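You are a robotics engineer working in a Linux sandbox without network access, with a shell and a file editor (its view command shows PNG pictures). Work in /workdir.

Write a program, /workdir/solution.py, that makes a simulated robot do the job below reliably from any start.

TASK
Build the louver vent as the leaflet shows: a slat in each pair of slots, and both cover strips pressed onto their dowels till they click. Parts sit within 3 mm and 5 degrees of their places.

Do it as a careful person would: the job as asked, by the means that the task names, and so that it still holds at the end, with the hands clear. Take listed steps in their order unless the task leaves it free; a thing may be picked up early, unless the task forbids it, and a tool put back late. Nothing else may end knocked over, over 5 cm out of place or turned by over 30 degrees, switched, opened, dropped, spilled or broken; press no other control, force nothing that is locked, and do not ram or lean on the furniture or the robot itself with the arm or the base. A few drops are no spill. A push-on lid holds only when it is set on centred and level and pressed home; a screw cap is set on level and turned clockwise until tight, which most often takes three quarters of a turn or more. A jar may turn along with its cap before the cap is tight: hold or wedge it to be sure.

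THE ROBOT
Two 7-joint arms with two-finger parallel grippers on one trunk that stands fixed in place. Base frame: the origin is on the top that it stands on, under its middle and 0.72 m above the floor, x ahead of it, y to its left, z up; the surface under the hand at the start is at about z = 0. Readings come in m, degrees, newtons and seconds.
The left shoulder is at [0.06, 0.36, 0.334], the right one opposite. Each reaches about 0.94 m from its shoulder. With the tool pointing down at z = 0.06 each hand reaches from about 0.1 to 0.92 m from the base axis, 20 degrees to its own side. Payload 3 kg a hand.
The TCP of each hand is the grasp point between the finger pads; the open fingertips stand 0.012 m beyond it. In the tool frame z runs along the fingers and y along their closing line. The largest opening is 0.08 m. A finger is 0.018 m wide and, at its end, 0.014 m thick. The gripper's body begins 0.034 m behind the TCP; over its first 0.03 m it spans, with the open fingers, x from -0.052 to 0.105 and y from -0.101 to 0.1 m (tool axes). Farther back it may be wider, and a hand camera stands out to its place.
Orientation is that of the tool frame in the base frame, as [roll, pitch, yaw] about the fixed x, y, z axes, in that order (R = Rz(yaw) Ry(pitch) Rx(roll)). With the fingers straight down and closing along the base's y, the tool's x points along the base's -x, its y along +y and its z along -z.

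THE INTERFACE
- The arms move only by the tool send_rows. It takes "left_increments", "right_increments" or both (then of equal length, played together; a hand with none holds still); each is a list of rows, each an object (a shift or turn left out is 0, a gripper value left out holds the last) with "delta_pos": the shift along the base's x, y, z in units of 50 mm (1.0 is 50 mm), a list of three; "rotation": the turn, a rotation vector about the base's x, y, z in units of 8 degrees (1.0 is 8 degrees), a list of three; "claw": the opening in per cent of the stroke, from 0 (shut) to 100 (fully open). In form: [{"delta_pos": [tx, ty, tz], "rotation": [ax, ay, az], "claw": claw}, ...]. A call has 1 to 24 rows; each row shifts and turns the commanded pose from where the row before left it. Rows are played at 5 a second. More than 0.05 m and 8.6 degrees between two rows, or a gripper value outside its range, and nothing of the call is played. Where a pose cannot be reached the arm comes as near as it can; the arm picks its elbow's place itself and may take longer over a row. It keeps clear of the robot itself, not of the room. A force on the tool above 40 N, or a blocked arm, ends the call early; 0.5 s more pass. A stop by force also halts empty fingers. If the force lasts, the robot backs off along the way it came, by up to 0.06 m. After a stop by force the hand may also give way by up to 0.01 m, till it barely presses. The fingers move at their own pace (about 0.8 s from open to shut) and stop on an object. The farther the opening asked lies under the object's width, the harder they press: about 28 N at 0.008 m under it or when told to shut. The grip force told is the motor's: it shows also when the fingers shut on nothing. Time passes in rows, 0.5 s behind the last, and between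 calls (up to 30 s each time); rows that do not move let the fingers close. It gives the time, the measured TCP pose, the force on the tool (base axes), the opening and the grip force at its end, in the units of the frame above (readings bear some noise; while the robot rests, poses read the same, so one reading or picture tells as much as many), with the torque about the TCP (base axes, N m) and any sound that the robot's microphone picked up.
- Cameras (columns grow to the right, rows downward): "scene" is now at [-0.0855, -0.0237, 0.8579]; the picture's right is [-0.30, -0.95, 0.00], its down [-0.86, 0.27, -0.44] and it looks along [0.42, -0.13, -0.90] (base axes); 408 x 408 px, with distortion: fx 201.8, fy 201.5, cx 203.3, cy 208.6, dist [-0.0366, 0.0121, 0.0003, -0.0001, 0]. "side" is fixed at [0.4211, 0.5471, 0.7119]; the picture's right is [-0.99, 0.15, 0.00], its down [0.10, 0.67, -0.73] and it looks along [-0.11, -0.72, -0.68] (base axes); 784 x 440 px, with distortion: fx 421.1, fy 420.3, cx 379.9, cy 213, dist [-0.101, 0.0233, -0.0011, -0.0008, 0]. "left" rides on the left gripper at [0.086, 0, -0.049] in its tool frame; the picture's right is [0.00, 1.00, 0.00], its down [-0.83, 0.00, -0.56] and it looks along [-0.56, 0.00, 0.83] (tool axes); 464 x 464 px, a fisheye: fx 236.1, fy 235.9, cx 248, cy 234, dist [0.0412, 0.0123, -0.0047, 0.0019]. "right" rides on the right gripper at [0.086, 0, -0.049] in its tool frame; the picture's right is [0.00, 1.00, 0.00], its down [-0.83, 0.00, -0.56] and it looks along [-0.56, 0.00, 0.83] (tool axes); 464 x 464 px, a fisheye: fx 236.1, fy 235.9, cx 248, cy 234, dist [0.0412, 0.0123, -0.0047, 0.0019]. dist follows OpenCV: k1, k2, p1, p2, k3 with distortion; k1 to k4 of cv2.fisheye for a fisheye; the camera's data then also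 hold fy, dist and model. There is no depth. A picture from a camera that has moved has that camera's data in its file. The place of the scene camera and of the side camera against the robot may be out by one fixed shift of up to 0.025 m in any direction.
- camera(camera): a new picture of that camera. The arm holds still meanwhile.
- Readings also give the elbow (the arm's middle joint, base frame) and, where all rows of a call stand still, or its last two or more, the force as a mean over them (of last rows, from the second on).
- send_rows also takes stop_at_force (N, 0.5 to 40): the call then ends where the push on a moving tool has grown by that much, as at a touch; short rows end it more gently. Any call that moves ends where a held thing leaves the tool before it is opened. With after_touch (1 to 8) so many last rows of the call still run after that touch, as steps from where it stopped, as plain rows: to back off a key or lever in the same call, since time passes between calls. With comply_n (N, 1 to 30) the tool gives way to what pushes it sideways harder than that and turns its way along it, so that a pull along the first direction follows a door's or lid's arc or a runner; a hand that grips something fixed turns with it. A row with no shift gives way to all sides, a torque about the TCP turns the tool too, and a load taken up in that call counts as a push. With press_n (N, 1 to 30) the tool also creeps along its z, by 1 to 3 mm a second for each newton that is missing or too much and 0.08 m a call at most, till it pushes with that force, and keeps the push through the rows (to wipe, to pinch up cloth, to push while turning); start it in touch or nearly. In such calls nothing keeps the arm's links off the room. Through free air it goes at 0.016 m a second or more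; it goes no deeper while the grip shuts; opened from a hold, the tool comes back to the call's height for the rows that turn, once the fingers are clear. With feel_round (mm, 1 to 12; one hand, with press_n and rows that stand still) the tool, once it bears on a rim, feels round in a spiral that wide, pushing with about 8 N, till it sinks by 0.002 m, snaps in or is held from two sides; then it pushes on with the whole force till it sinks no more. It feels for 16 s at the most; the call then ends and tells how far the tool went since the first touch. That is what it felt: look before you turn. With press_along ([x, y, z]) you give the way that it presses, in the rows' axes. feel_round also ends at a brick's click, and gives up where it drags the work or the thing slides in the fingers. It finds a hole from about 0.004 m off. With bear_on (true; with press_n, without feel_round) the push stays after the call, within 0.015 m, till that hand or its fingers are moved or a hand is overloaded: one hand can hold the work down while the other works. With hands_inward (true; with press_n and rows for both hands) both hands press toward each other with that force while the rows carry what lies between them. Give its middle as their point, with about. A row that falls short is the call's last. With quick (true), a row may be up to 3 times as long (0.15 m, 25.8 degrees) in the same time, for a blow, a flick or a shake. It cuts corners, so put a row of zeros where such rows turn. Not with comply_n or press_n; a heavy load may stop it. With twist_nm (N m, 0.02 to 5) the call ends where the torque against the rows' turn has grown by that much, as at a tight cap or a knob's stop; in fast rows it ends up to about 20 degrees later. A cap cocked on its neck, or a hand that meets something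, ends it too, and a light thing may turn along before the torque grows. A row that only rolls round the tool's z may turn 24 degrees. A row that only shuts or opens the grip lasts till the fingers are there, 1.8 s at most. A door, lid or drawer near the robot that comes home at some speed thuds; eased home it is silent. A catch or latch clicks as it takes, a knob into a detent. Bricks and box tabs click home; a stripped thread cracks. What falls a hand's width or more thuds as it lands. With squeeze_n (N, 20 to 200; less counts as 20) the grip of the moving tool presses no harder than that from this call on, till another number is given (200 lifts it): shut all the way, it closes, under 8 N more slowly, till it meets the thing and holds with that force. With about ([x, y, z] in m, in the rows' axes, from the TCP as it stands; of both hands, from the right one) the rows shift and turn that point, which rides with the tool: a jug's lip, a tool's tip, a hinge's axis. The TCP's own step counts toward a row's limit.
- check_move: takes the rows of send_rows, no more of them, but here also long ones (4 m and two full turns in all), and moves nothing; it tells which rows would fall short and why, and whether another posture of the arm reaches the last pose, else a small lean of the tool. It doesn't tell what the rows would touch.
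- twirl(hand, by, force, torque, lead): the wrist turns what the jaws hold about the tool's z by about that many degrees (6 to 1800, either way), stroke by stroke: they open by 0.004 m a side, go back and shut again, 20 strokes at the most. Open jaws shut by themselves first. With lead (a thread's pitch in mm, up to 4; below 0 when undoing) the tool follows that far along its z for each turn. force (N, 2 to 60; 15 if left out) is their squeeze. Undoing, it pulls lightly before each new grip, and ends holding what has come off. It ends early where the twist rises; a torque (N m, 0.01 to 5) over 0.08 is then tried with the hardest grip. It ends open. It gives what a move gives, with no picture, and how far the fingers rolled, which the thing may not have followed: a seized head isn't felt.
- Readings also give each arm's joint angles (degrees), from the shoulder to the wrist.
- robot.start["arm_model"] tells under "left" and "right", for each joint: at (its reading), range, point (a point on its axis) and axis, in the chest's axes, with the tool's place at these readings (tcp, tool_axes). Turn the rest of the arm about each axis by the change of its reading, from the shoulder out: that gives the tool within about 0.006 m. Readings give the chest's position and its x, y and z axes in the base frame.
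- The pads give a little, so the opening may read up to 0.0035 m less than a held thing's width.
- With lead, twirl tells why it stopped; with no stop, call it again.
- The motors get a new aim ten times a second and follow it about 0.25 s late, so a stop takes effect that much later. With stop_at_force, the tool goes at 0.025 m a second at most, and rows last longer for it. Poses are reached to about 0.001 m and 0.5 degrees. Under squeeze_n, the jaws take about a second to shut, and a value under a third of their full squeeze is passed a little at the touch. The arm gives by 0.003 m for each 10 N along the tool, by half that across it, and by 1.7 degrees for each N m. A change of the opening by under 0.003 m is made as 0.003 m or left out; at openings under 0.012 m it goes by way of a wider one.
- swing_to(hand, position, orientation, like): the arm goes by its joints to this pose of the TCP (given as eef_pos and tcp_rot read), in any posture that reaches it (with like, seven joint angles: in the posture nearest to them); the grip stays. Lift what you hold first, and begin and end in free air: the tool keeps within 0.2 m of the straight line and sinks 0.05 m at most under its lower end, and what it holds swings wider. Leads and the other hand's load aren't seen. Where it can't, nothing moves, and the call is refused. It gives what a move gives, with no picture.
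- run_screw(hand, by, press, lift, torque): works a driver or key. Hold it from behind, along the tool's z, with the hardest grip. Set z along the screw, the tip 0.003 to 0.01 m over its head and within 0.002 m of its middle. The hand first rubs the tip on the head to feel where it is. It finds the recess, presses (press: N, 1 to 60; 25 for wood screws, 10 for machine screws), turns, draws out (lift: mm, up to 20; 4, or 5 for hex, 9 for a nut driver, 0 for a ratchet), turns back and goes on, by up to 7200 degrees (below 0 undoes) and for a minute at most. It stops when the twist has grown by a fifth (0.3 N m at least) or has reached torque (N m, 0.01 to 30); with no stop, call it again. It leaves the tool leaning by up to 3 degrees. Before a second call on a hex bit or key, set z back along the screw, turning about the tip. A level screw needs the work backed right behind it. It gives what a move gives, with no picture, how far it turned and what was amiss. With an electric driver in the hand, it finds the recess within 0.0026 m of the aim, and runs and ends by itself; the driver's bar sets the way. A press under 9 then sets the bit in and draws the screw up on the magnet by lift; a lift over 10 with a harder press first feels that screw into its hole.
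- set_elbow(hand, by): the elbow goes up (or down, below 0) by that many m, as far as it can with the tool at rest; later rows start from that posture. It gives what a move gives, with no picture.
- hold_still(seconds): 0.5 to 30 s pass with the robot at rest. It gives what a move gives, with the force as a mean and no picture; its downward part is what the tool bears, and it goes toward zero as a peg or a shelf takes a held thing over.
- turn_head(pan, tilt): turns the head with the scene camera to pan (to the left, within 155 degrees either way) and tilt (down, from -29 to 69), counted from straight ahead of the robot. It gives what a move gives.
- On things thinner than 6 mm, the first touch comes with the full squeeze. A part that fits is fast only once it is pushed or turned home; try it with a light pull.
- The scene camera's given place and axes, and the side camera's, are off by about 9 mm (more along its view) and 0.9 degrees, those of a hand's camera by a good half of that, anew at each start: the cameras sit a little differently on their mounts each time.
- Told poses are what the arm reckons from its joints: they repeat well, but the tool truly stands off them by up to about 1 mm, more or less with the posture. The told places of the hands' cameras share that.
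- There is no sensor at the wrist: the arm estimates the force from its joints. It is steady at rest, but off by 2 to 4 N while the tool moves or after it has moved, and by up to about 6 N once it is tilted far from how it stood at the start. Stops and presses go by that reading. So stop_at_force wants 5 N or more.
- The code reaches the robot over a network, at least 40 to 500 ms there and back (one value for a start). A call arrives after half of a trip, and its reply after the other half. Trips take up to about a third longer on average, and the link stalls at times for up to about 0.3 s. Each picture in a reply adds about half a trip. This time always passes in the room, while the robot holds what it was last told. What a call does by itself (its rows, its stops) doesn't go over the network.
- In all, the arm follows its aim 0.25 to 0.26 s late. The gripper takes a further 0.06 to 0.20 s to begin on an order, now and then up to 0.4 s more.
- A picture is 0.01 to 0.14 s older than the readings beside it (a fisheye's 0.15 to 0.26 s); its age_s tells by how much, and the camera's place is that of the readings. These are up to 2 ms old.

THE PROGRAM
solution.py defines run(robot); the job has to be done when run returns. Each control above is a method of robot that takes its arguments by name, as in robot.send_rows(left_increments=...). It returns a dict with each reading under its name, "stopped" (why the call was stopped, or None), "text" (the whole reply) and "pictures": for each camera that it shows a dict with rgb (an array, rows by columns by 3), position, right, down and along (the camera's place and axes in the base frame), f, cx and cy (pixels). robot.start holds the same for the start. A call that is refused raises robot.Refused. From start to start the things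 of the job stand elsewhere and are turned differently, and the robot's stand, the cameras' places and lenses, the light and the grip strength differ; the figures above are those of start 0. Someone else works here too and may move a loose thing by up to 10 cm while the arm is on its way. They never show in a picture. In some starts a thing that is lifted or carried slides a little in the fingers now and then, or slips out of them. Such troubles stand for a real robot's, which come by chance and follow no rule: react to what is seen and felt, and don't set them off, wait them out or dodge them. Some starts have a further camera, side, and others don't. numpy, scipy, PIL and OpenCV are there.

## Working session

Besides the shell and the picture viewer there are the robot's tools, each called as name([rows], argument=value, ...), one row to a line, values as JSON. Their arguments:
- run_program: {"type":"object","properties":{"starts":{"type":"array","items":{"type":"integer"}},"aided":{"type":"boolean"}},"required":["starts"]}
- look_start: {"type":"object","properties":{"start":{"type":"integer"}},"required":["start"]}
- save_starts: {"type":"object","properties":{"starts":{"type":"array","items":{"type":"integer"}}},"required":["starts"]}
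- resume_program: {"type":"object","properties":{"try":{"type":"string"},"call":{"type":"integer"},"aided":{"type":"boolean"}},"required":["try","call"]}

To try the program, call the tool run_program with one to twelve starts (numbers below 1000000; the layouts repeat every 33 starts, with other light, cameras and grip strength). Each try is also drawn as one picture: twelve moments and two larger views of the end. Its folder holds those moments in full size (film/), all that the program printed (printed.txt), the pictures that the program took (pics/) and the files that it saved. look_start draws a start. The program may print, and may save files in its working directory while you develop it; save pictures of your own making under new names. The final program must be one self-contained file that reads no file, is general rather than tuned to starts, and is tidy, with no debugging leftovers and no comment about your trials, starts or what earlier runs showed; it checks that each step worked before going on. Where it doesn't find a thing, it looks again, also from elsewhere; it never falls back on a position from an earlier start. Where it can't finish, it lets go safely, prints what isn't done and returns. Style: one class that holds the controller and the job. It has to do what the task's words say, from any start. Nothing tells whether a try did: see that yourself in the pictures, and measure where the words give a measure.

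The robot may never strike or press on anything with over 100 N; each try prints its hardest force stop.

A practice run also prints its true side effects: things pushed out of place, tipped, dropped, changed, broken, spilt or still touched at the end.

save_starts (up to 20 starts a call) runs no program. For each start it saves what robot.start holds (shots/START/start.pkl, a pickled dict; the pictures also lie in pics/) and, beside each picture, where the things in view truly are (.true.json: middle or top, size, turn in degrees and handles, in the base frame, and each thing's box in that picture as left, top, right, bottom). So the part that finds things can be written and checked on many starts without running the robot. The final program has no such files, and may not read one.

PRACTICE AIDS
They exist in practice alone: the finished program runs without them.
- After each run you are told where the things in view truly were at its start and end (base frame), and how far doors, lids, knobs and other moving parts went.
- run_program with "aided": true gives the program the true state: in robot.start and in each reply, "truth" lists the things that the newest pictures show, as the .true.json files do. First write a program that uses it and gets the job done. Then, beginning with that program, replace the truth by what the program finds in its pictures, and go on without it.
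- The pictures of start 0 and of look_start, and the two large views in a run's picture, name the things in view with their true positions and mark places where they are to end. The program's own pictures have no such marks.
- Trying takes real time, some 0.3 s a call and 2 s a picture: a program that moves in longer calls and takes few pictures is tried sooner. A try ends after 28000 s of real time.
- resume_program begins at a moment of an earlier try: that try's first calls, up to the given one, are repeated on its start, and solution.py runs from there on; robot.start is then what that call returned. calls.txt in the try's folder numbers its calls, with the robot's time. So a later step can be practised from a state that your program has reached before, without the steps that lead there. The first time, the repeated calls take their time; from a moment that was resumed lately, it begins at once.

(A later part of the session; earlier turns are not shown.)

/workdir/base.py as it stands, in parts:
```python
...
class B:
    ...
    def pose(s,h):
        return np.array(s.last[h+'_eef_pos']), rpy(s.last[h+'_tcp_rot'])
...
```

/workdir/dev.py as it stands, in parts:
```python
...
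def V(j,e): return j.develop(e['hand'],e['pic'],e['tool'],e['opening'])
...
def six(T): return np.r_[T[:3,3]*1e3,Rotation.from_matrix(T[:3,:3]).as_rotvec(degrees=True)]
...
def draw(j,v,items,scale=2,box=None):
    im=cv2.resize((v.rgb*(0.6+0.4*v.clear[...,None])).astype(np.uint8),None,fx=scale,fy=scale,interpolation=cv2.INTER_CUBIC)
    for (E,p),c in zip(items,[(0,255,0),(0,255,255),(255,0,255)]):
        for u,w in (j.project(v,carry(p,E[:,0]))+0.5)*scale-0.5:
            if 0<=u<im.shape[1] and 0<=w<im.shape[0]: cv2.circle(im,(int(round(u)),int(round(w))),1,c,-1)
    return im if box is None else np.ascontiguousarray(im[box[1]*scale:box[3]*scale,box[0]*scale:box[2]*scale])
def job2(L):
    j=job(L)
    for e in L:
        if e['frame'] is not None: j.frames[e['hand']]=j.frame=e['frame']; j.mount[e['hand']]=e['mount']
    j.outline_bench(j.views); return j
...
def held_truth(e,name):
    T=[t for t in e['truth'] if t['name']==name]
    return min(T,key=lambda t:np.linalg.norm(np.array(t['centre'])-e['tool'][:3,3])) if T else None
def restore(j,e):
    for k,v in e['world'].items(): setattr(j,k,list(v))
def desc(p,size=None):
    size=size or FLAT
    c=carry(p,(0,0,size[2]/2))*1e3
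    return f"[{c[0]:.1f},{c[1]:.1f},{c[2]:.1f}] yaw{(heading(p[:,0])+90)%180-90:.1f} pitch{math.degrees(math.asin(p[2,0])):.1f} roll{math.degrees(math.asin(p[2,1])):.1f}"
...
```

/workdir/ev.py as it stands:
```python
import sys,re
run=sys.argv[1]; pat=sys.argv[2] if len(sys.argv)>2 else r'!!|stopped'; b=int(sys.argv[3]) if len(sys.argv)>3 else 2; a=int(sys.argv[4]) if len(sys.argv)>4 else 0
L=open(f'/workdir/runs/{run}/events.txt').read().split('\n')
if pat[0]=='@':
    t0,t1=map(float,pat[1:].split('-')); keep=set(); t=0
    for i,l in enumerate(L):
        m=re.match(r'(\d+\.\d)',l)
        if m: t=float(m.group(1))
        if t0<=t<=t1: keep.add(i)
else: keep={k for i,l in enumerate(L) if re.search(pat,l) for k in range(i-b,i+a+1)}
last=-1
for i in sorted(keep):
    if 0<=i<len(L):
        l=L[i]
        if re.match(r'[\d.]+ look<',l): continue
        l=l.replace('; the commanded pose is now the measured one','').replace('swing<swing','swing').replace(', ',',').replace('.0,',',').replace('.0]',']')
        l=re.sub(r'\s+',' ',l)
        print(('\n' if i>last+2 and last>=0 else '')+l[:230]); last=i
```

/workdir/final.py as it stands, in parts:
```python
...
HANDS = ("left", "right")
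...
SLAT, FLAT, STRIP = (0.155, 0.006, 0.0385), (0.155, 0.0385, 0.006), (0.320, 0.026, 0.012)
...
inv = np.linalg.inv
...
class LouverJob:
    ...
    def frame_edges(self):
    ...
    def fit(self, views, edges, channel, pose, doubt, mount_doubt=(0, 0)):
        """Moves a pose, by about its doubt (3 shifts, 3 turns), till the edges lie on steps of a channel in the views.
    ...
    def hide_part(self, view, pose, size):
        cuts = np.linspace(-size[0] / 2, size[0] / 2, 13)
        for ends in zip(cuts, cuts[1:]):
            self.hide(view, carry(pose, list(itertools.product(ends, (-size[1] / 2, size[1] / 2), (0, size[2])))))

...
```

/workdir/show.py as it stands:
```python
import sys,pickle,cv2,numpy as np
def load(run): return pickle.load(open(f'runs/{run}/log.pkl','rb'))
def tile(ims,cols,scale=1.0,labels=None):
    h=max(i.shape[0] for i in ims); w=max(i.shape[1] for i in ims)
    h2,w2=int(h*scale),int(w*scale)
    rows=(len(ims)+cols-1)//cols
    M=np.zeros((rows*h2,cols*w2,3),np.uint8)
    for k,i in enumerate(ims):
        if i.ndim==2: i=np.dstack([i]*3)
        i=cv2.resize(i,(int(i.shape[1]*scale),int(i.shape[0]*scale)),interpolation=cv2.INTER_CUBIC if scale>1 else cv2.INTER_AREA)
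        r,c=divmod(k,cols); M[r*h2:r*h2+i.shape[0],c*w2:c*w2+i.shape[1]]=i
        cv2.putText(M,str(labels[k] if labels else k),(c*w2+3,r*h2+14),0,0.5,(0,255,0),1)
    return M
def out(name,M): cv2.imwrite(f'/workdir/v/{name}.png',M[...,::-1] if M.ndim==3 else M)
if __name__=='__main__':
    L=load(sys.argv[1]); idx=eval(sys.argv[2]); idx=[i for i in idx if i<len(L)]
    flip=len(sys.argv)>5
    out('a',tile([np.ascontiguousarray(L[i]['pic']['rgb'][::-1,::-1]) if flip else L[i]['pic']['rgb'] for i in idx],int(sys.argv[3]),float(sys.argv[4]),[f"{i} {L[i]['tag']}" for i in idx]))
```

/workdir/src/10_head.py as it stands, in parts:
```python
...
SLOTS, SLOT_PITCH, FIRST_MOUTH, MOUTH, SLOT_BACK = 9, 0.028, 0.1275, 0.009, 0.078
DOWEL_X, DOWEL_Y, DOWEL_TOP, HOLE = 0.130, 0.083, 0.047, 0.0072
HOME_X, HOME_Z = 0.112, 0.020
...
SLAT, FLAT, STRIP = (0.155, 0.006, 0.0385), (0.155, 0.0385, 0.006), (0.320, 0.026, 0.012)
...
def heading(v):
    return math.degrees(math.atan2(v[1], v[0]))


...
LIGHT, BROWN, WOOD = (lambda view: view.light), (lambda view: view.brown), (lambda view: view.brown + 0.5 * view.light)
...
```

```bash
cd /workdir && python3 ev.py 018_start13 '@385-725' | grep -v 'calibrate\|look_round\|settle\|fit n=' | cut -c1-170 | head -90
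```

```text
385.2 move<take<fetch r [217.1,100.8,13.8] [-179.8,0.1,-107.3] F=[1.5,-1.1,0.2] o=0.034 q=[70,28,1,137,-3,14,1] 
386.3 grip<take<fetch r [217,100.7,13.3] [179.7,0,-107.2] F=[0.5,-1,0.3] o=0.025 q=[69,29,2,137,-2,14,0] 
387.5 move<take<fetch r [216.9,99.7,33.6] [179.7,-0.1,-107.3] F=[1.5,-0.4,-1.9] o=0.025 q=[68,25,2,138,-2,17,0] 
389.0 move<withdraw<bring r [227.6,99.8,104.4] [179.7,-0.1,-107.3] F=[0.5,-0.1,-0.2] o=0.025 q=[66,14,3,139,-1,26,-2] 
392.2 move<bring<set_strip r [493.4,-78.7,71.5] [-179.9,0,-90.4] F=[0.8,0.1,-0.8] o=0.025 q=[37,22,-4,134,4,24,-59] 
393.1 look#51 present right
395.1 move<set_strip<build_strips r [528.2,-77.8,71.3] [-180,-0.1,-89.9] F=[-0.1,0.6,-0.5] o=0.025 q=[35,26,-4,127,4,27,-62] 
402.0 move<set_strip<build_strips r [528.4,-78.6,50.7] [179.9,0,-90] F=[0.3,-0.2,2.7] o=0.025 q=[35,29,-3,127,4,25,-62] 
403.6 grip<set_strip<build_strips r [527.8,-79,49.3] [179.9,0,-90] F=[0.4,-0.2,0.6] o=0.034 q=[34,29,-3,127,4,25,-62] 
404.8 move<set_strip<build_strips r [528,-78.9,74.8] [179.9,0,-90] F=[1,0.4,-1] o=0.034 q=[35,25,-3,128,3,28,-61] 
406.0 grip<press_strip<build_strips r [528,-78.9,74.7] [179.9,0,-90] F=[0.8,0.5,-1.2] o=0.0 q=[35,25,-3,128,3,28,-61] 
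407.5 move<press_strip<build_strips r [528.2,-28.6,63.4] [179.9,-0.1,-90] F=[0.1,-0.2,0.9] o=0.0 q=[39,30,-4,121,4,29,-58] 
410.1 press_strip<build_strips<run r [528.7,-28.1,60.4] [-180,0,-90] F=[-8.7,-5.5,28.4] o=0.0 q=[39,30,-4,121,4,28,-58] ['heard: snap']
411.2 move<press_strip<build_strips r [528.4,-28.9,60.2] [179.8,0.2,-90.5] F=[1.3,2.5,5.6] o=0.0 q=[39,30,-4,121,4,29,-57] 
412.5 grip<fetch<fetch_strip l [339.9,359.6,500] [180,-19.9,-180] F=[-0.4,0.3,-1.5] o=0.034 q=[0,-35,0,125,0,110,0] 
414.4 move<withdraw<park r [444,-29.7,123.7] [179.9,0.2,-90.5] F=[1.2,-0.1,0.8] o=0.0 q=[43,14,-2,136,1,30,-50] 
417.1 swing<park<travel r [339.7,-360,499.8] [179.8,-19.6,179.9] F=[-0.6,-0.6,-0.3] o=0.0 q=[0,-36,0,125,0,110,0] 
422.4 swing<travel<fetch l [228.5,-73.2,124.6] [-179.8,10.1,-84.1] F=[-0.2,0.7,1.2] o=0.034 q=[64,11,6,137,-6,41,-190] 
424.2 move<travel<fetch l [114.1,-72.8,74.6] [-179.8,10.2,-84] F=[0.1,0.3,1.4] o=0.034 q=[74,16,9,142,-5,33,-177] 
425.1 look#52 fetch left
426.6 move<take<fetch l [111.1,-70.5,40.1] [-179.9,10.2,-83.5] F=[-0.5,0.1,0.5] o=0.034 q=[74,21,8,142,-7,28,-175] 
433.3 move<take<fetch l [111.7,-71.1,14.7] [179.8,9.8,-83.7] F=[-0.2,0.3,-1] o=0.034 q=[69,26,12,140,-13,25,-171] 
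434.5 grip<take<fetch l [111.8,-70.9,14.8] [179.8,9.8,-83.7] F=[-0.1,0.3,-0.9] o=0.025 q=[69,26,12,140,-13,25,-171] 
435.8 move<take<fetch l [111.7,-71.1,35.3] [179.8,9.7,-83.7] F=[-0.1,-0.7,-2] o=0.025 q=[67,22,14,142,-12,27,-172] 
437.9 move<withdraw<bring l [229.1,-71.3,104.8] [179.8,9.7,-83.7] F=[-1,0.2,-1.1] o=0.025 q=[58,14,11,138,-8,38,-188] 
443.6 move<bring<set_strip l [397,55.7,105] [-179.9,10,89.9] F=[-1.8,0.7,-1.2] o=0.025 q=[53,10,-9,149,31,17,-75] 
444.6 move<bring<set_strip l [396.7,56.1,73.3] [180,10,89.9] F=[-2,-0.5,0.9] o=0.025 q=[50,15,-4,147,39,13,-82] 
445.5 look#53 present left
447.0 move<set_strip<build_strips l [360.1,55.1,72.8] [180,10,89.9] F=[-0.1,2,-1.4] o=0.025 q=[51,13,-1,152,41,10,-81] 
453.7 move<set_strip<build_strips l [359.8,54.1,61.4] [179.5,9.9,89.8] F=[0.5,0.2,0.1] o=0.025 q=[49,16,2,151,44,8,-83] ["stopped in row 5 (left hand): the force on the t
454.9 move<set_strip<build_strips l [360.8,54.9,76] [180,9.8,89.9] F=[-1,1.4,-1] o=0.025 q=[51,12,-1,152,40,10,-79] 
456.0 move<withdraw<bring l [361.5,55.4,104.8] [180,9.8,89.9] F=[-0.6,0.3,-2.1] o=0.025 q=[54,7,-6,154,31,14,-72] 
457.4 move<bring<set_strip l [398.2,56.3,72.4] [180,9.8,90] F=[-0.5,1.1,0.5] o=0.025 q=[48,16,-3,147,37,13,-80] 
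458.3 look#54 present left
459.9 move<set_strip<build_strips l [360.9,55.6,72.9] [180,9.8,89.9] F=[1,-0.4,-1.3] o=0.025 q=[49,13,1,152,40,10,-79] 
466.4 move<set_strip<build_strips l [360.2,55.2,61] [180,9.8,89.9] F=[-0.7,0.5,0.4] o=0.025 q=[47,15,3,151,42,8,-82] ["stopped in row 4 (left hand): the force on the tool
467.6 move<set_strip<build_strips l [360,54.6,75.9] [180,9.7,90.5] F=[-0.9,-0.1,-1.8] o=0.025 q=[50,12,0,152,38,10,-77] 
468.7 move<withdraw<bring l [360,55.4,105.3] [179.9,9.7,90.5] F=[-1.3,-0.5,0.7] o=0.025 q=[52,6,-4,154,30,14,-70] 
470.1 move<bring<set_strip l [397.9,56.5,73] [179.9,9.7,90.4] F=[-0.6,0.1,-0.5] o=0.025 q=[46,16,-1,147,35,12,-78] 
471.0 look#55 present left
472.6 move<set_strip<build_strips l [359.9,55.6,73.8] [179.9,9.6,90] F=[-0.7,0.2,-0.7] o=0.025 q=[48,13,2,152,37,10,-77] 
479.4 move<set_strip<build_strips l [360.3,54.9,61.4] [180,9.6,90] F=[-0.4,-0.6,-0.3] o=0.025 q=[46,15,4,151,40,8,-80] ["stopped in row 5 (left hand): the force on the to
480.7 move<set_strip<build_strips l [359,55.5,75.6] [180,9.9,90.1] F=[-0.3,-0.5,-2.7] o=0.025 q=[47,12,3,152,38,10,-77] 
481.8 move<withdraw<bring l [359,55.6,104.5] [180,10,90.1] F=[-1.9,0,-2] o=0.025 q=[49,7,-1,154,30,14,-71] 
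483.2 move<bring<set_strip l [397.3,56.4,73.1] [179.9,10,90.1] F=[-0.9,0.3,0.2] o=0.025 q=[44,15,1,148,34,12,-78] 
484.1 look#56 present left
485.6 move<set_strip<build_strips l [359.6,55.9,72.9] [180,10,90.1] F=[0.9,0.7,-0.1] o=0.025 q=[45,13,4,152,37,9,-77] 
492.2 move<set_strip<build_strips l [360.7,54.9,60.6] [179.8,9.4,90.3] F=[-1.4,-0.4,-1.2] o=0.025 q=[44,16,5,151,38,7,-78] ["stopped in row 5 (left hand): the force on th
493.7 move<set_strip<build_strips l [359.5,54,73.9] [-179.7,9.2,90.3] F=[0.3,-4.8,-4.6] o=0.025 q=[46,13,3,152,34,10,-74] 
494.8 move<withdraw<bring l [359.4,52.4,103.4] [-179.8,9.4,90.1] F=[-0.2,-8.5,-5.5] o=0.0252 q=[48,7,0,154,27,14,-68] 
496.3 move<bring<set_strip l [397.5,55.7,74.2] [-179.6,9.9,89.8] F=[-1,0.3,1.6] o=0.0252 q=[42,15,3,148,33,12,-77] 
497.1 look#57 present left
498.9 move<present<set_strip l [396.1,57.9,75.5] [-179.9,15.2,89.8] F=[-0.1,0.4,-0.4] o=0.025 q=[32,15,13,148,48,10,-93] 
499.7 look#58 present left
501.3 move<set_strip<build_strips l [360.5,56.2,73.9] [-179.6,15.6,89.8] F=[1.6,-0.1,-0.6] o=0.025 q=[31,14,19,151,56,8,-96] 
507.9 move<set_strip<build_strips l [361.2,55.4,60.7] [179.9,15,90.1] F=[0.1,-0.2,-0.2] o=0.025 q=[30,17,20,150,57,5,-98] ["stopped in row 5 (left hand): the force on the
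509.4 move<set_strip<build_strips l [362.1,55.8,75.8] [-179.6,15.3,90.7] F=[0.2,0.4,-1.4] o=0.025 q=[32,13,18,152,54,8,-94] 
510.4 move<withdraw<bring l [361.9,56.8,104.8] [-179.8,15.2,90.7] F=[-0.7,-0.4,-1.7] o=0.025 q=[34,7,15,154,46,11,-86] 
515.9 move<bring<give_up_part l [114.5,-70.7,105.7] [-179.8,10.2,-82] F=[0.5,1,-0.4] o=0.0 q=[49,12,32,143,-11,38,-171] ['stopped in row 24 (left hand): the held thing le
!! SLIP
517.2 grip<give_up_part<build_strips l [114.5,-70.5,105.3] [-179.9,10.2,-82.1] F=[0.6,1.3,-0.5] o=0.034 q=[49,12,32,143,-11,38,-171] 
518.8 move<withdraw<park l [230.8,-70.5,124.5] [-180,10.3,-82.1] F=[-1.7,0.5,-0.3] o=0.034 q=[40,13,28,137,-12,42,-184] 
524.0 swing<park<travel l [339.9,360.5,500.5] [180,-20.1,-179.9] F=[-0.6,-0.8,-1.9] o=0.034 q=[0,-35,0,125,0,110,0] 
530.4 move<withdraw<travel r [250,13.9,219.9] [179.8,-20.3,-179.9] F=[-1.3,-1,-0.4] o=0.0 q=[54,-6,3,143,21,57,43] 
535.5 move<withdraw<travel r [208.5,123.7,169.7] [180,-20.1,179.8] F=[-1,0,0.7] o=0.0 q=[66,11,2,130,24,50,51] 
542.3 move<withdraw<travel r [256.3,13.4,169.7] [-180,-20.1,179.8] F=[-1.1,0.9,-1] o=0.0 q=[56,0,1,144,22,49,41] 
!! stray#62
550.2 grip<fetch<fetch_strip l [340.4,360,499.9] [180,-20.2,180] F=[-0.5,-0.8,-1.3] o=0.034 q=[0,-35,0,125,0,110,0] 
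551.7 move<withdraw<park r [224.5,-95.8,169.7] [-180,-20.1,179.8] F=[-1.9,0.5,0.2] o=0.0 q=[51,-17,0,163,21,49,36] 
554.0 swing<park<travel r [339.6,-360.3,500.2] [179.7,-19.8,-179.8] F=[-0.1,1.5,-0.9] o=0.0 q=[0,-36,0,125,0,110,0] 
557.2 swing<travel<fetch l [199.2,-121.3,124.9] [171.5,-8.4,-9.6] F=[-1.3,1.2,0.4] o=0.034 q=[71,11,2,144,-17,14,-102] 
558.9 move<travel<fetch l [119,-120.8,74.5] [171.4,-8.3,-9.9] F=[-0.6,0.5,1.2] o=0.034 q=[82,18,-3,144,-31,7,-80] 
559.7 look#63 fetch left
561.2 move<take<fetch l [117.2,-125.9,39.5] [171.5,-8.3,-9.9] F=[-0.9,0.2,2.5] o=0.034 q=[88,25,-8,142,-32,3,-78] 
568.0 move<take<fetch l [114.6,-128.3,18.6] [171.5,-7.9,-9.6] F=[-1.6,0.9,3.4] o=0.034 q=[89,29,-9,140,-32,1,-76] ["stopped in row 5 (left hand): the force on the tool ch
569.1 move<take<fetch l [116.9,-125,48.1] [171.2,-8,-9.6] F=[0.3,0.5,-0.9] o=0.034 q=[86,23,-6,142,-32,4,-78] 
!! take x
570.9 move<withdraw<travel l [196.8,-125.1,124.3] [171.2,-7.9,-9.7] F=[-1,0.1,1] o=0.034 q=[67,12,6,144,-18,14,-101] 
579.4 move<withdraw<travel l [202,-120.3,219.6] [-179.8,-20.3,179.8] F=[-0.7,-0.3,-0.6] o=0.034 q=[68,5,1,130,23,56,53] 
!! stray#65
586.8 grip<fetch<fetch_strip l [126.3,-9.6,169.6] [-179.8,-20.2,179.8] F=[0.7,-0.1,0.3] o=0.034 q=[68,-9,6,155,30,43,50] 
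588.6 move<withdraw<travel l [250,-10.4,169.9] [-179.8,-20.3,179.8] F=[-2.1,-0.1,-0.3] o=0.034 q=[59,0,-1,145,23,49,40] 
593.2 swing<travel<fetch l [184.1,-152.7,124.7] [-167.4,10,-8.8] F=[0.8,0.6,1.6] o=0.034 q=[76,22,-1,120,5,54,-118] 
594.7 move<travel<fetch l [144.3,-152.3,75.8] [-167.4,10.1,-8.7] F=[-1,0.5,2.5] o=0.034 q=[79,27,0,121,7,48,-116] 
595.5 look#66 fetch left
597.0 move<take<fetch l [145.7,-144.9,41.8] [-167.4,10.1,-8.7] F=[-1.1,0.1,1.4] o=0.034 q=[79,30,1,122,7,43,-116] 
600.2 move<take<fetch l [145.8,-139.9,20.7] [-167.5,10,-8.7] F=[-1,0.6,3.2] o=0.034 q=[78,32,1,122,7,40,-117] ["stopped in row 5 (left hand): the force on the tool change
601.4 move<take<fetch l [145.1,-146.3,49.8] [-167.4,10,-8.7] F=[-1.4,0.3,-0.5] o=0.034 q=[78,29,1,122,6,44,-116] 
!! take x
603.1 move<withdraw<travel l [190.2,-146.9,125.5] [-167.5,10.1,-8.7] F=[-0.4,0.1,0.9] o=0.034 q=[75,21,-1,120,5,54,-119] 
```

View /workdir/runs/018_start13/film.png

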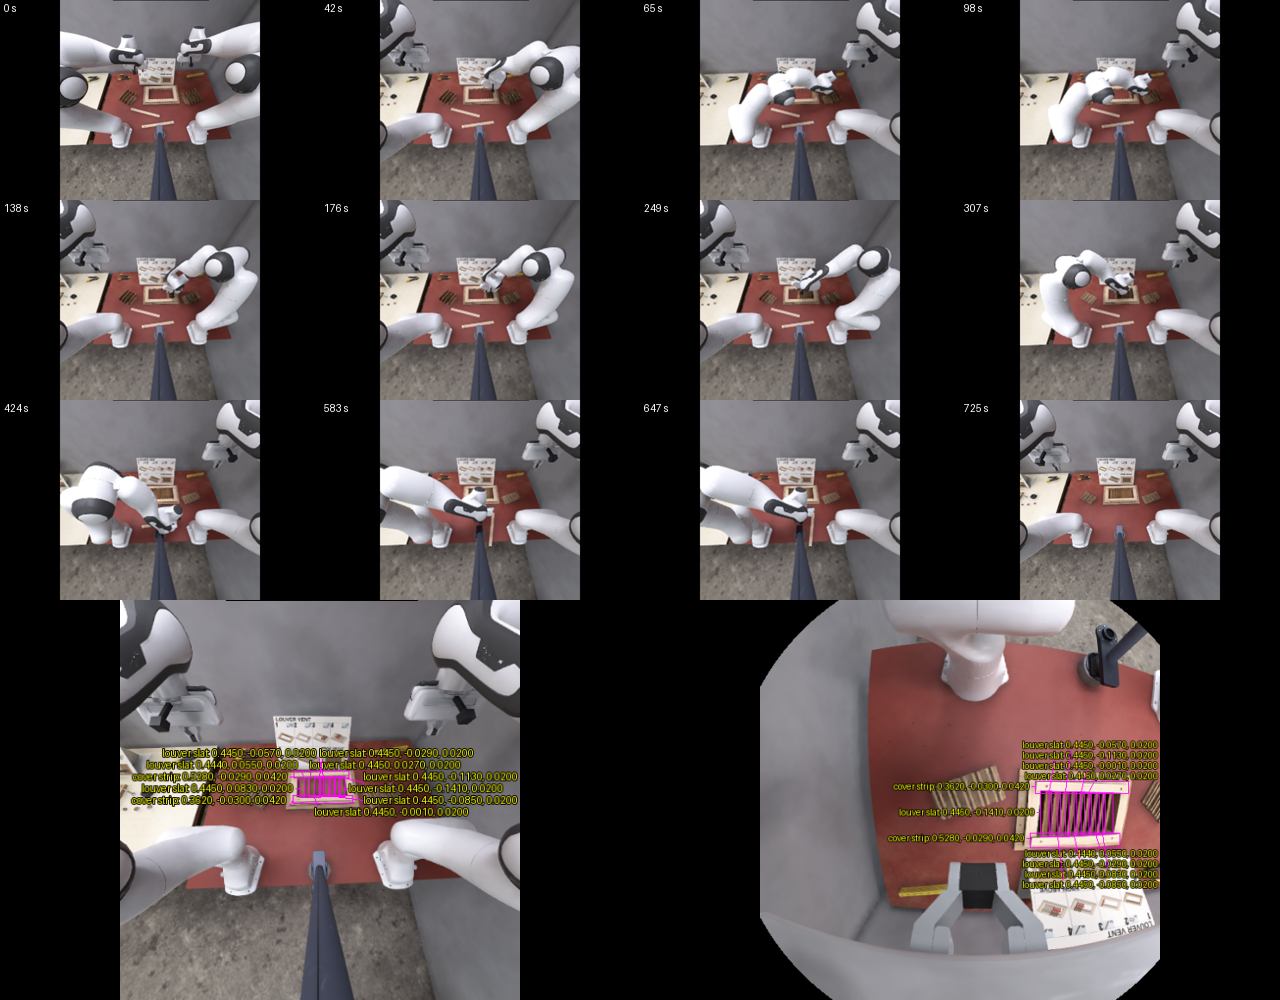

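```bash
cd /workdir && cat > t3.py <<'E'
from dev import *
L=load('018_start13'); j=job2(L)
print({h:six(j.frames[h]) for h in HANDS})
print([t for t in L[0]['start']['truth'] if t['name']=='louver frame'])
for i,e in enumerate(L):
    if i>=50 and e['tag']=='present':
        F=[f for f in e['fits'] if len(f[0])==144]; G=[f for f in e['fits'] if len(f[0])==390]
        b=max(F[1::2],key=lambda f:f[3])
        t=held_truth(e,'cover strip')
        print(i,e['hand'],round(b[3],2),six(inv(e['tool'])@b[2]),desc(b[2],STRIP),t['centre'],t['yaw'],t['tilt'],'|',[(round(g[3],2),six(g[2])) for g in G])
E
python3 t3.py; python3 ev.py 018_start13 '@445-455' | cut -c1-200;  python3 ev.py 018_start13 '@640-725' | grep -v 'look_round\|fit n=' | cut -c1-170 | tail -42
```

```text
{'left': array([445.66, -30.49,   0.02,   0.  ,  -0.01, -89.96]), 'right': array([445.35, -29.43,   0.08,   0.01,   0.  , -90.17])}
[{'name': 'louver frame', 'centre': [0.445, -0.03, 0.023], 'size': [0.354, 0.21, 0.047], 'yaw': -90.0, 'tilt': 0, 'foot_top_z': [0.0, 0.047]}]
51 right 0.62 [-49.33   0.25   1.77   0.01  -0.12   0.07] [493.3,-29.4,63.7] yaw89.5 pitch-0.1 roll-0.1 [0.493, -0.03, 0.064] -90.0 0 | [(np.float64(0.91), array([445.04, -28.75,   0.04,  -0.1 ,   0.13, -90.2 ]))]
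53 left 0.82 [-83.58  -0.11  17.44   0.03   9.83  -0.05] [396.8,-29.5,64.3] yaw89.9 pitch-0.2 roll-0.1 [0.396, -0.028, 0.065] -90.0 0 | [(np.float64(0.84), array([443.31, -30.39,   0.17,  -0.11,  -0.07, -89.83]))]
54 left 0.78 [-83.69  -0.13  17.23   0.04   9.69  -0.03] [397.9,-29.2,63.8] yaw-90.0 pitch-0.1 roll-0.0 [0.397, -0.028, 0.064] -90.0 0 | [(np.float64(0.8), array([443.49, -30.26,   0.08,  -0.08,  -0.06, -89.83]))]
55 left 0.79 [-83.73  -0.17  17.14   0.05   9.61  -0.  ] [397.6,-29.1,64.0] yaw-90.0 pitch0.0 roll0.1 [0.397, -0.028, 0.064] -90.0 0 | [(np.float64(0.77), array([443.28, -30.14,   0.35,  -0.08,  -0.05, -89.87]))]
56 left 0.76 [-83.83  -0.2   16.79   0.01   9.4    0.02] [397.1,-29.1,64.9] yaw-89.9 pitch-0.6 roll-0.0 [0.397, -0.028, 0.065] -90.0 0 | [(np.float64(0.83), array([443.14, -30.19,   0.26,  -0.15,  -0.09, -89.85]))]
57 left 0.69 [-82.68   0.03  25.83  -0.05  15.04  -0.14] [396.8,-29.5,56.7] yaw89.8 pitch5.1 roll-0.4 [0.396, -0.028, 0.057] -90.0 5 | []
58 left 0.9 [-82.63   0.07  25.81  -0.09  15.06  -0.15] [395.4,-28.8,66.2] yaw89.8 pitch-0.0 roll-0.0 [0.395, -0.028, 0.066] -90.0 1 | [(np.float64(1.0), array([444.17, -30.37,   0.13,  -0.04,  -0.03, -89.88]))]
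75 left 0.62 [-66.89   0.27  20.98  -0.07  10.7   -0.5 ] [397.5,-28.2,57.7] yaw-89.7 pitch0.7 roll-0.1 [0.398, -0.028, 0.058] -90.0 171 | [(np.float64(0.67), array([443.25, -30.14,   0.55,  -0.05,  -0.07, -89.96]))]
445.5 look#53 present left
 fit n=144 met=0.82 [-0.3 -0.1 -0.4] [ 0. -0.2 -0. ]
 fit n=144 met=0.82 [-0. -0. 0.] [ 0. -0. 0.]
 fit n=390 met=0.84 [-0.1 -2.4 0.2] [-0. -0.1 0.1]
447.0 move<set_strip<build_strips l [360.1,55.1,72.8] [180,10,89.9] F=[-0.1,2,-1.4] o=0.025 q=[51,13,-1,152,41,10,-81] 
448.3 move<settle<set_strip l [359.6,55.2,66] [-179.9,10,89.9] F=[-1.7,0.6,-0.6] o=0.025 q=[50,14,0,151,43,9,-82] 
449.5 move<settle<set_strip l [360.3,54.9,65.9] [-179.9,9.9,90.4] F=[-1.5,1.5,-0.1] o=0.025 q=[50,15,0,151,43,9,-82] 
450.8 move<settle<set_strip l [360.1,54.7,66.2] [-179.9,9.9,90.4] F=[-0.6,2.1,-0.5] o=0.025 q=[50,14,0,151,43,9,-82] 
452.0 move<settle<set_strip l [360.1,54.4,66] [179.6,9.9,89.8] F=[-0.8,1.4,0.3] o=0.025 q=[50,15,0,151,43,8,-82] 
453.7 move<set_strip<build_strips l [359.8,54.1,61.4] [179.5,9.9,89.8] F=[0.5,0.2,0.1] o=0.025 q=[49,16,2,151,44,8,-83] ["stopped in row 5 (left hand): the force on the tool changed by as much as was 
454.9 move<set_strip<build_strips l [360.8,54.9,76] [180,9.8,89.9] F=[-1,1.4,-1] o=0.025 q=[51,12,-1,152,40,10,-79] 
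644.3 move<withdraw<travel l [198.8,-124,219.9] [179.9,-19.9,179.7] F=[-1.5,0.7,1.1] o=0.034 q=[72,5,-3,129,23,56,54] 
!! stray#71
651.8 grip<fetch<fetch_strip l [123.1,-13.2,169.8] [180,-20.1,179.8] F=[-0.6,-0.5,0.4] o=0.034 q=[72,-8,3,155,30,43,51] 
653.6 move<withdraw<travel l [249.4,-13.7,169.7] [179.9,-20.3,179.8] F=[-1.7,1.3,0.2] o=0.034 q=[62,0,-4,144,23,49,41] 
657.7 swing<travel<fetch l [184.7,-151.2,125.3] [-168.4,-9.9,-12.8] F=[-0.4,1,0.7] o=0.034 q=[76,18,4,126,-21,44,-96] 
658.5 move<travel<fetch l [170.6,-151.2,124.9] [-168.4,-9.9,-12.7] F=[0.4,0,0.6] o=0.034 q=[77,18,4,127,-21,44,-94] ['left hand out of reach,approached as far as the arm 
!! travel x
659.6 move<withdraw<travel l [192.5,-152,125.5] [-168.4,-9.8,-12.7] F=[-1.5,0.9,0.4] o=0.034 q=[75,19,4,126,-22,44,-97] 
668.0 move<withdraw<travel l [198.9,-123.2,220] [180,-20.2,179.8] F=[-2.5,0,0.1] o=0.034 q=[71,5,-2,129,23,56,54] 
!! stray#73
675.4 grip<fetch<fetch_strip l [122.7,-13.5,170] [-180,-20.1,179.8] F=[0.2,0,-0.2] o=0.034 q=[71,-8,4,155,30,43,51] 
677.2 move<withdraw<travel l [249.9,-14,169.8] [179.9,-20.2,179.8] F=[-2.5,-0.1,-0.4] o=0.034 q=[61,0,-4,144,23,49,41] 
681.9 swing<travel<fetch l [183.2,-147.6,124.8] [-169.2,9.9,-8.8] F=[0.3,0.2,0.8] o=0.034 q=[77,20,-2,122,6,52,-119] 
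683.3 move<travel<fetch l [129.8,-147.3,75.7] [-169.1,9.9,-8.7] F=[-0.8,0.1,2.3] o=0.034 q=[78,25,2,124,7,44,-115] 
684.2 look#74 fetch left
685.7 move<take<fetch l [129.1,-140,41.8] [-169.2,9.9,-8.7] F=[0.4,-0.1,1.5] o=0.034 q=[80,29,1,125,8,40,-116] 
686.9 move<settle<take l [129.1,-139.6,38.2] [-169.2,9.9,-8.7] F=[-0.2,0.4,1.2] o=0.034 q=[80,29,1,125,8,39,-116] 
688.1 move<settle<take l [129.1,-139.3,37.4] [-169.2,9.9,-8.7] F=[-0.2,0.6,1.1] o=0.034 q=[79,29,2,125,8,39,-116] 
689.4 move<settle<take l [129.2,-139.1,37.6] [-169.7,9.8,-9.3] F=[-1.2,-0.8,1.9] o=0.034 q=[79,29,2,126,8,39,-116] 
690.7 move<settle<take l [129.6,-139.2,38.2] [-169.3,10.4,-8.7] F=[-0.8,-1.1,0.7] o=0.034 q=[79,29,2,125,8,40,-116] 
692.3 move<take<fetch l [129.9,-136,19.7] [-169.5,10.4,-8.8] F=[-1.8,-0.6,5.7] o=0.034 q=[78,31,2,125,8,37,-117] 
693.6 grip<take<fetch l [130.1,-135.5,19] [-169.7,10.3,-8.9] F=[-1.2,-0.1,6.1] o=0.0254 q=[78,31,2,125,8,37,-117] 
694.6 move<take<fetch l [129.3,-138.9,37.3] [-169.5,10.3,-8.8] F=[-1.7,0.2,0.1] o=0.0254 q=[78,29,3,125,8,39,-116] 
696.5 move<withdraw<bring l [189,-139.3,104.9] [-169.3,10.2,-8.8] F=[-1.2,0.5,-0.5] o=0.0254 q=[74,22,0,124,6,49,-120] 
700.8 move<bring<set_strip l [397.4,41.2,72.7] [-179.9,10,89.8] F=[-0.5,0.6,0.5] o=0.0254 q=[60,17,-13,145,44,15,-84] 
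701.6 look#75 present left
703.8 move<set_strip<build_strips l [361,40.5,77.9] [-180,10.9,89.2] F=[-1.2,0.9,-0.2] o=0.0254 q=[61,14,-10,150,47,12,-84] 
705.0 move<settle<set_strip l [360.6,40.1,71.1] [-180,10.9,89.3] F=[-1.1,1,0.7] o=0.0254 q=[60,15,-8,149,49,12,-86] 
706.3 move<settle<set_strip l [360.5,39.8,72.3] [180,10.8,89.8] F=[-1.3,1.3,0.3] o=0.0254 q=[61,15,-8,149,49,12,-85] 
707.5 move<settle<set_strip l [360.5,39.7,71.9] [180,10.8,89.8] F=[-2.1,1.7,0.9] o=0.0254 q=[61,15,-8,149,49,12,-85] 
708.8 move<settle<set_strip l [360.7,39.7,71.1] [180,10.8,89.3] F=[-2.1,0.9,0.5] o=0.0254 q=[60,15,-8,149,49,12,-86] 
710.6 move<set_strip<build_strips l [362,39.4,58.1] [-179.5,10.7,89.6] F=[0.3,1,9.1] o=0.0248 q=[58,18,-6,148,52,11,-89] 
712.5 grip<set_strip<build_strips l [362,39.6,58] [-179.4,10.6,89.6] F=[-1.8,1.3,1.1] o=0.0338 q=[58,18,-6,148,52,11,-88] 
713.8 move<set_strip<build_strips l [360.6,39.4,81.2] [-180,10.6,89.5] F=[-1.3,0.4,-0.4] o=0.0338 q=[62,13,-10,150,45,13,-82] 
715.0 grip<press_strip<build_strips l [360.8,39.3,81] [-180,10.6,89.5] F=[-1.2,0.6,-0.3] o=0.0 q=[62,13,-10,150,45,13,-82] 
716.7 move<press_strip<build_strips l [360.5,-29.3,65.1] [-179.7,0.1,89.9] F=[-0.2,-0.7,1.7] o=0.0 q=[76,22,-21,138,21,23,-53] 
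719.3 press_strip<build_strips<run l [360.5,-29.9,61.7] [-180,0.2,89.9] F=[-6.7,7.6,29.4] o=0.0 q=[76,23,-20,137,21,22,-53] 
720.4 move<press_strip<build_strips l [360.2,-29.9,62.5] [-179.9,0.1,89.9] F=[-0.5,-0.4,0.7] o=0.0 q=[76,23,-20,138,21,22,-53] ['heard: snap']
721.8 move<withdraw<park l [360.1,-29.5,125.4] [-179.9,0.2,89.9] F=[-0.6,-0.2,-0.6] o=0.0 q=[79,13,-26,139,12,30,-46] 
725.0 swing<park<run l [339.8,360.3,500.1] [180,-20,-180] F=[-0.2,0,0.3] o=0.0 q=[0,-35,0,125,0,110,0] 
```

```bash
cd /workdir && cat > t3.py <<'E'
from dev import *
L=load('018_start13'); j=job2(L); ims=[]
for i in (53,51):
    e=L[i]; restore(j,e); v=V(j,e); G=[f for f in e['fits'] if len(f[0])==390][0]; F=[f for f in e['fits'] if len(f[0])==144][1]
    j.hide_part(v,F[2],STRIP)
    for c in j.covers: j.hide_part(v,c,STRIP)
    ims.append(draw(j,v,[(G[0],G[1]),(G[0],G[2])],2,(60,0,420,420)))
out('a',tile(ims,2))
E
python3 t3.py
```

```text
(no output)
```

View /workdir/v/a.png

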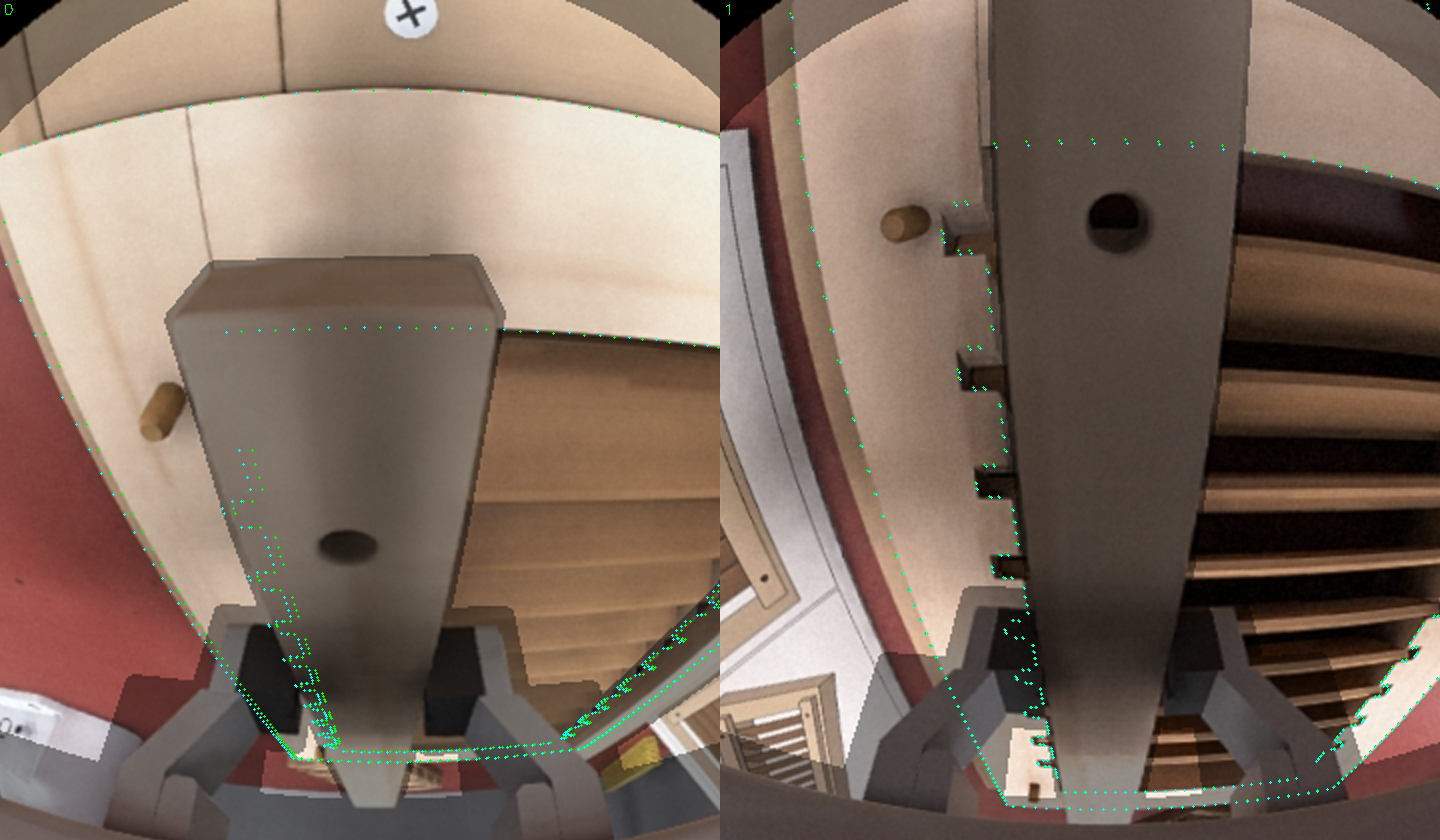

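```bash
cd /workdir && sed -i 's/0.130, 0.083, 0.047, 0.0072/0.130, 0.083, 0.047, 0.0068/' src/10_head.py && cat > t3.py <<'E'
from dev import *
import glob,os
runs=[os.path.basename(p) for p in sorted(glob.glob('runs/018_*'))]
chans=[LIGHT,lambda v:v.light-0.5*v.brown,lambda v:v.light-v.brown,lambda v:v.light-0.6*v.brown-0.4*v.red]
res={}
for r in runs:
    L=load(r); j=job2(L); t=[t for t in L[0]['start']['truth'] if t['name']=='louver frame'][0]
    for i,e in enumerate(L):
        G=[f for f in e['fits'] if len(f[0])==390]
        if not G or e['tag']=='calibrate': continue
        restore(j,e); v=V(j,e); F=[f for f in e['fits'] if len(f[0])!=390]; kind=e['tag']
        if F:
            size=STRIP if len(F[0][0])==144 else SLAT; kind+=str(size[0]); j.hide_part(v,max(F[1::2],key=lambda f:f[3])[2],size)
        for c in j.covers: j.hide_part(v,c,STRIP)
        row=[]
        for ch in chans:
            f=j.fit([v],j.frame_edges(),ch,G[0][1],(0.0015, 0.0015, 0.001, 0.25, 0.25, 0.3))
            row.append(np.r_[(f.pose[:2,3]-t['centre'][:2])*1e3,f.pose[2,3]*1e3,heading(f.pose[:,0])-t['yaw'],f.met])
        res.setdefault(kind,[]).append(row)
        if kind=='present0.32': print(r,i,*[np.round(x,2) for x in row])
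for k,v in res.items():
    v=np.array(v); print(k,len(v))
    for c in range(len(chans)): print('  ',c,'mean',v[:,c].mean(0),'sd',v[:,c].std(0),'max',np.abs(v[:,c,:4]).max(0),'minmet',v[:,c,4].min().round(2))
E
python3 t3.py
```

```text
018_start13 51 [ 0.04  1.25  0.04 -0.2   0.91] [ 0.04  1.25  0.04 -0.2   0.91] [ 0.04  1.25  0.04 -0.2   0.91] [ 0.04  1.25  0.04 -0.2   0.91]
018_start13 53 [-1.69 -0.39  0.17  0.17  0.84] [-1.69 -0.39  0.17  0.17  0.84] [ 0.88 -0.43  0.03  0.12  0.97] [-1.69 -0.39  0.17  0.17  0.84]
018_start13 54 [-1.51 -0.26  0.08  0.17  0.8 ] [-1.49 -0.26  0.08  0.17  0.8 ] [-1.49 -0.26  0.08  0.17  0.8 ] [-1.5  -0.26  0.08  0.17  0.8 ]
018_start13 55 [-1.72 -0.14  0.35  0.13  0.77] [-1.72 -0.14  0.35  0.13  0.77] [ 0.69 -0.21  0.21  0.07  0.92] [-1.72 -0.14  0.35  0.13  0.77]
018_start13 56 [-1.86 -0.19  0.26  0.15  0.83] [-1.85 -0.19  0.27  0.15  0.83] [ 0.7  -0.24  0.17  0.1   0.97] [-1.89 -0.19  0.26  0.14  0.83]
018_start13 58 [-0.83 -0.37  0.13  0.12  1.  ] [-0.83 -0.37  0.13  0.12  1.  ] [-0.84 -0.38  0.13  0.12  0.95] [-0.82 -0.37  0.13  0.12  1.  ]
018_start13 75 [-1.75 -0.14  0.55  0.04  0.67] [-1.72 -0.13  0.54  0.05  0.67] [ 0.34 -0.4   0.19  0.    0.94] [-1.74 -0.14  0.55  0.05  0.67]
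018_start23 53 [-0.02  0.67  0.27 -0.28  0.96] [-0.02  0.67  0.26 -0.28  0.97] [-0.02  0.67  0.26 -0.28  0.97] [-0.03  0.67  0.26 -0.28  0.97]
018_start23 54 [ 0.01  0.64  0.19 -0.41  0.96] [ 0.    0.64  0.18 -0.41  0.96] [ 0.01  0.64  0.19 -0.41  0.96] [ 0.01  0.64  0.18 -0.41  0.96]
018_start23 56 [ 0.51  0.05  0.29 -0.25  0.96] [ 0.51  0.05  0.29 -0.25  0.96] [ 0.51  0.05  0.29 -0.25  0.96] [ 0.51  0.05  0.29 -0.25  0.96]
present0.155 31
   0 mean [ 0.01  0.38 -0.08 -0.09  0.9 ] sd [0.47 0.85 0.3  0.12 0.07] max [1.16 1.62 0.68 0.25] minmet 0.66
   1 mean [ 0.    0.38 -0.08 -0.09  0.89] sd [0.48 0.84 0.31 0.12 0.07] max [1.15 1.62 0.7  0.25] minmet 0.67
   2 mean [-0.    0.38 -0.09 -0.09  0.89] sd [0.48 0.84 0.31 0.12 0.07] max [1.15 1.63 0.71 0.25] minmet 0.67
   3 mean [ 0.    0.38 -0.08 -0.09  0.9 ] sd [0.48 0.84 0.3  0.12 0.07] max [1.15 1.63 0.7  0.25] minmet 0.67
slat_is_home 32
   0 mean [-0.01  0.37 -0.09 -0.1   0.88] sd [0.43 0.87 0.31 0.12 0.09] max [1.26 1.67 0.77 0.3 ] minmet 0.62
   1 mean [-0.01  0.37 -0.09 -0.1   0.9 ] sd [0.43 0.86 0.31 0.11 0.08] max [1.25 1.65 0.77 0.3 ] minmet 0.65
   2 mean [-0.01  0.38 -0.09 -0.1   0.9 ] sd [0.43 0.86 0.31 0.11 0.07] max [1.25 1.66 0.77 0.3 ] minmet 0.67
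   3 mean [-0.01  0.37 -0.09 -0.1   0.9 ] sd [0.43 0.86 0.31 0.11 0.08] max [1.25 1.65 0.77 0.3 ] minmet 0.64
present0.32 10
   0 mean [-0.88  0.11  0.23 -0.04  0.87] sd [0.88 0.52 0.14 0.21 0.1 ] max [1.86 1.25 0.55 0.41] minmet 0.67
   1 mean [-0.88  0.11  0.23 -0.04  0.87] sd [0.88 0.52 0.14 0.21 0.1 ] max [1.85 1.25 0.54 0.41] minmet 0.67
   2 mean [ 0.08  0.07  0.16 -0.06  0.94] sd [0.71 0.55 0.08 0.2  0.05] max [1.49 1.25 0.29 0.41] minmet 0.8
   3 mean [-0.88  0.11  0.23 -0.04  0.87] sd [0.88 0.52 0.14 0.21 0.1 ] max [1.89 1.25 0.55 0.41] minmet 0.67
```

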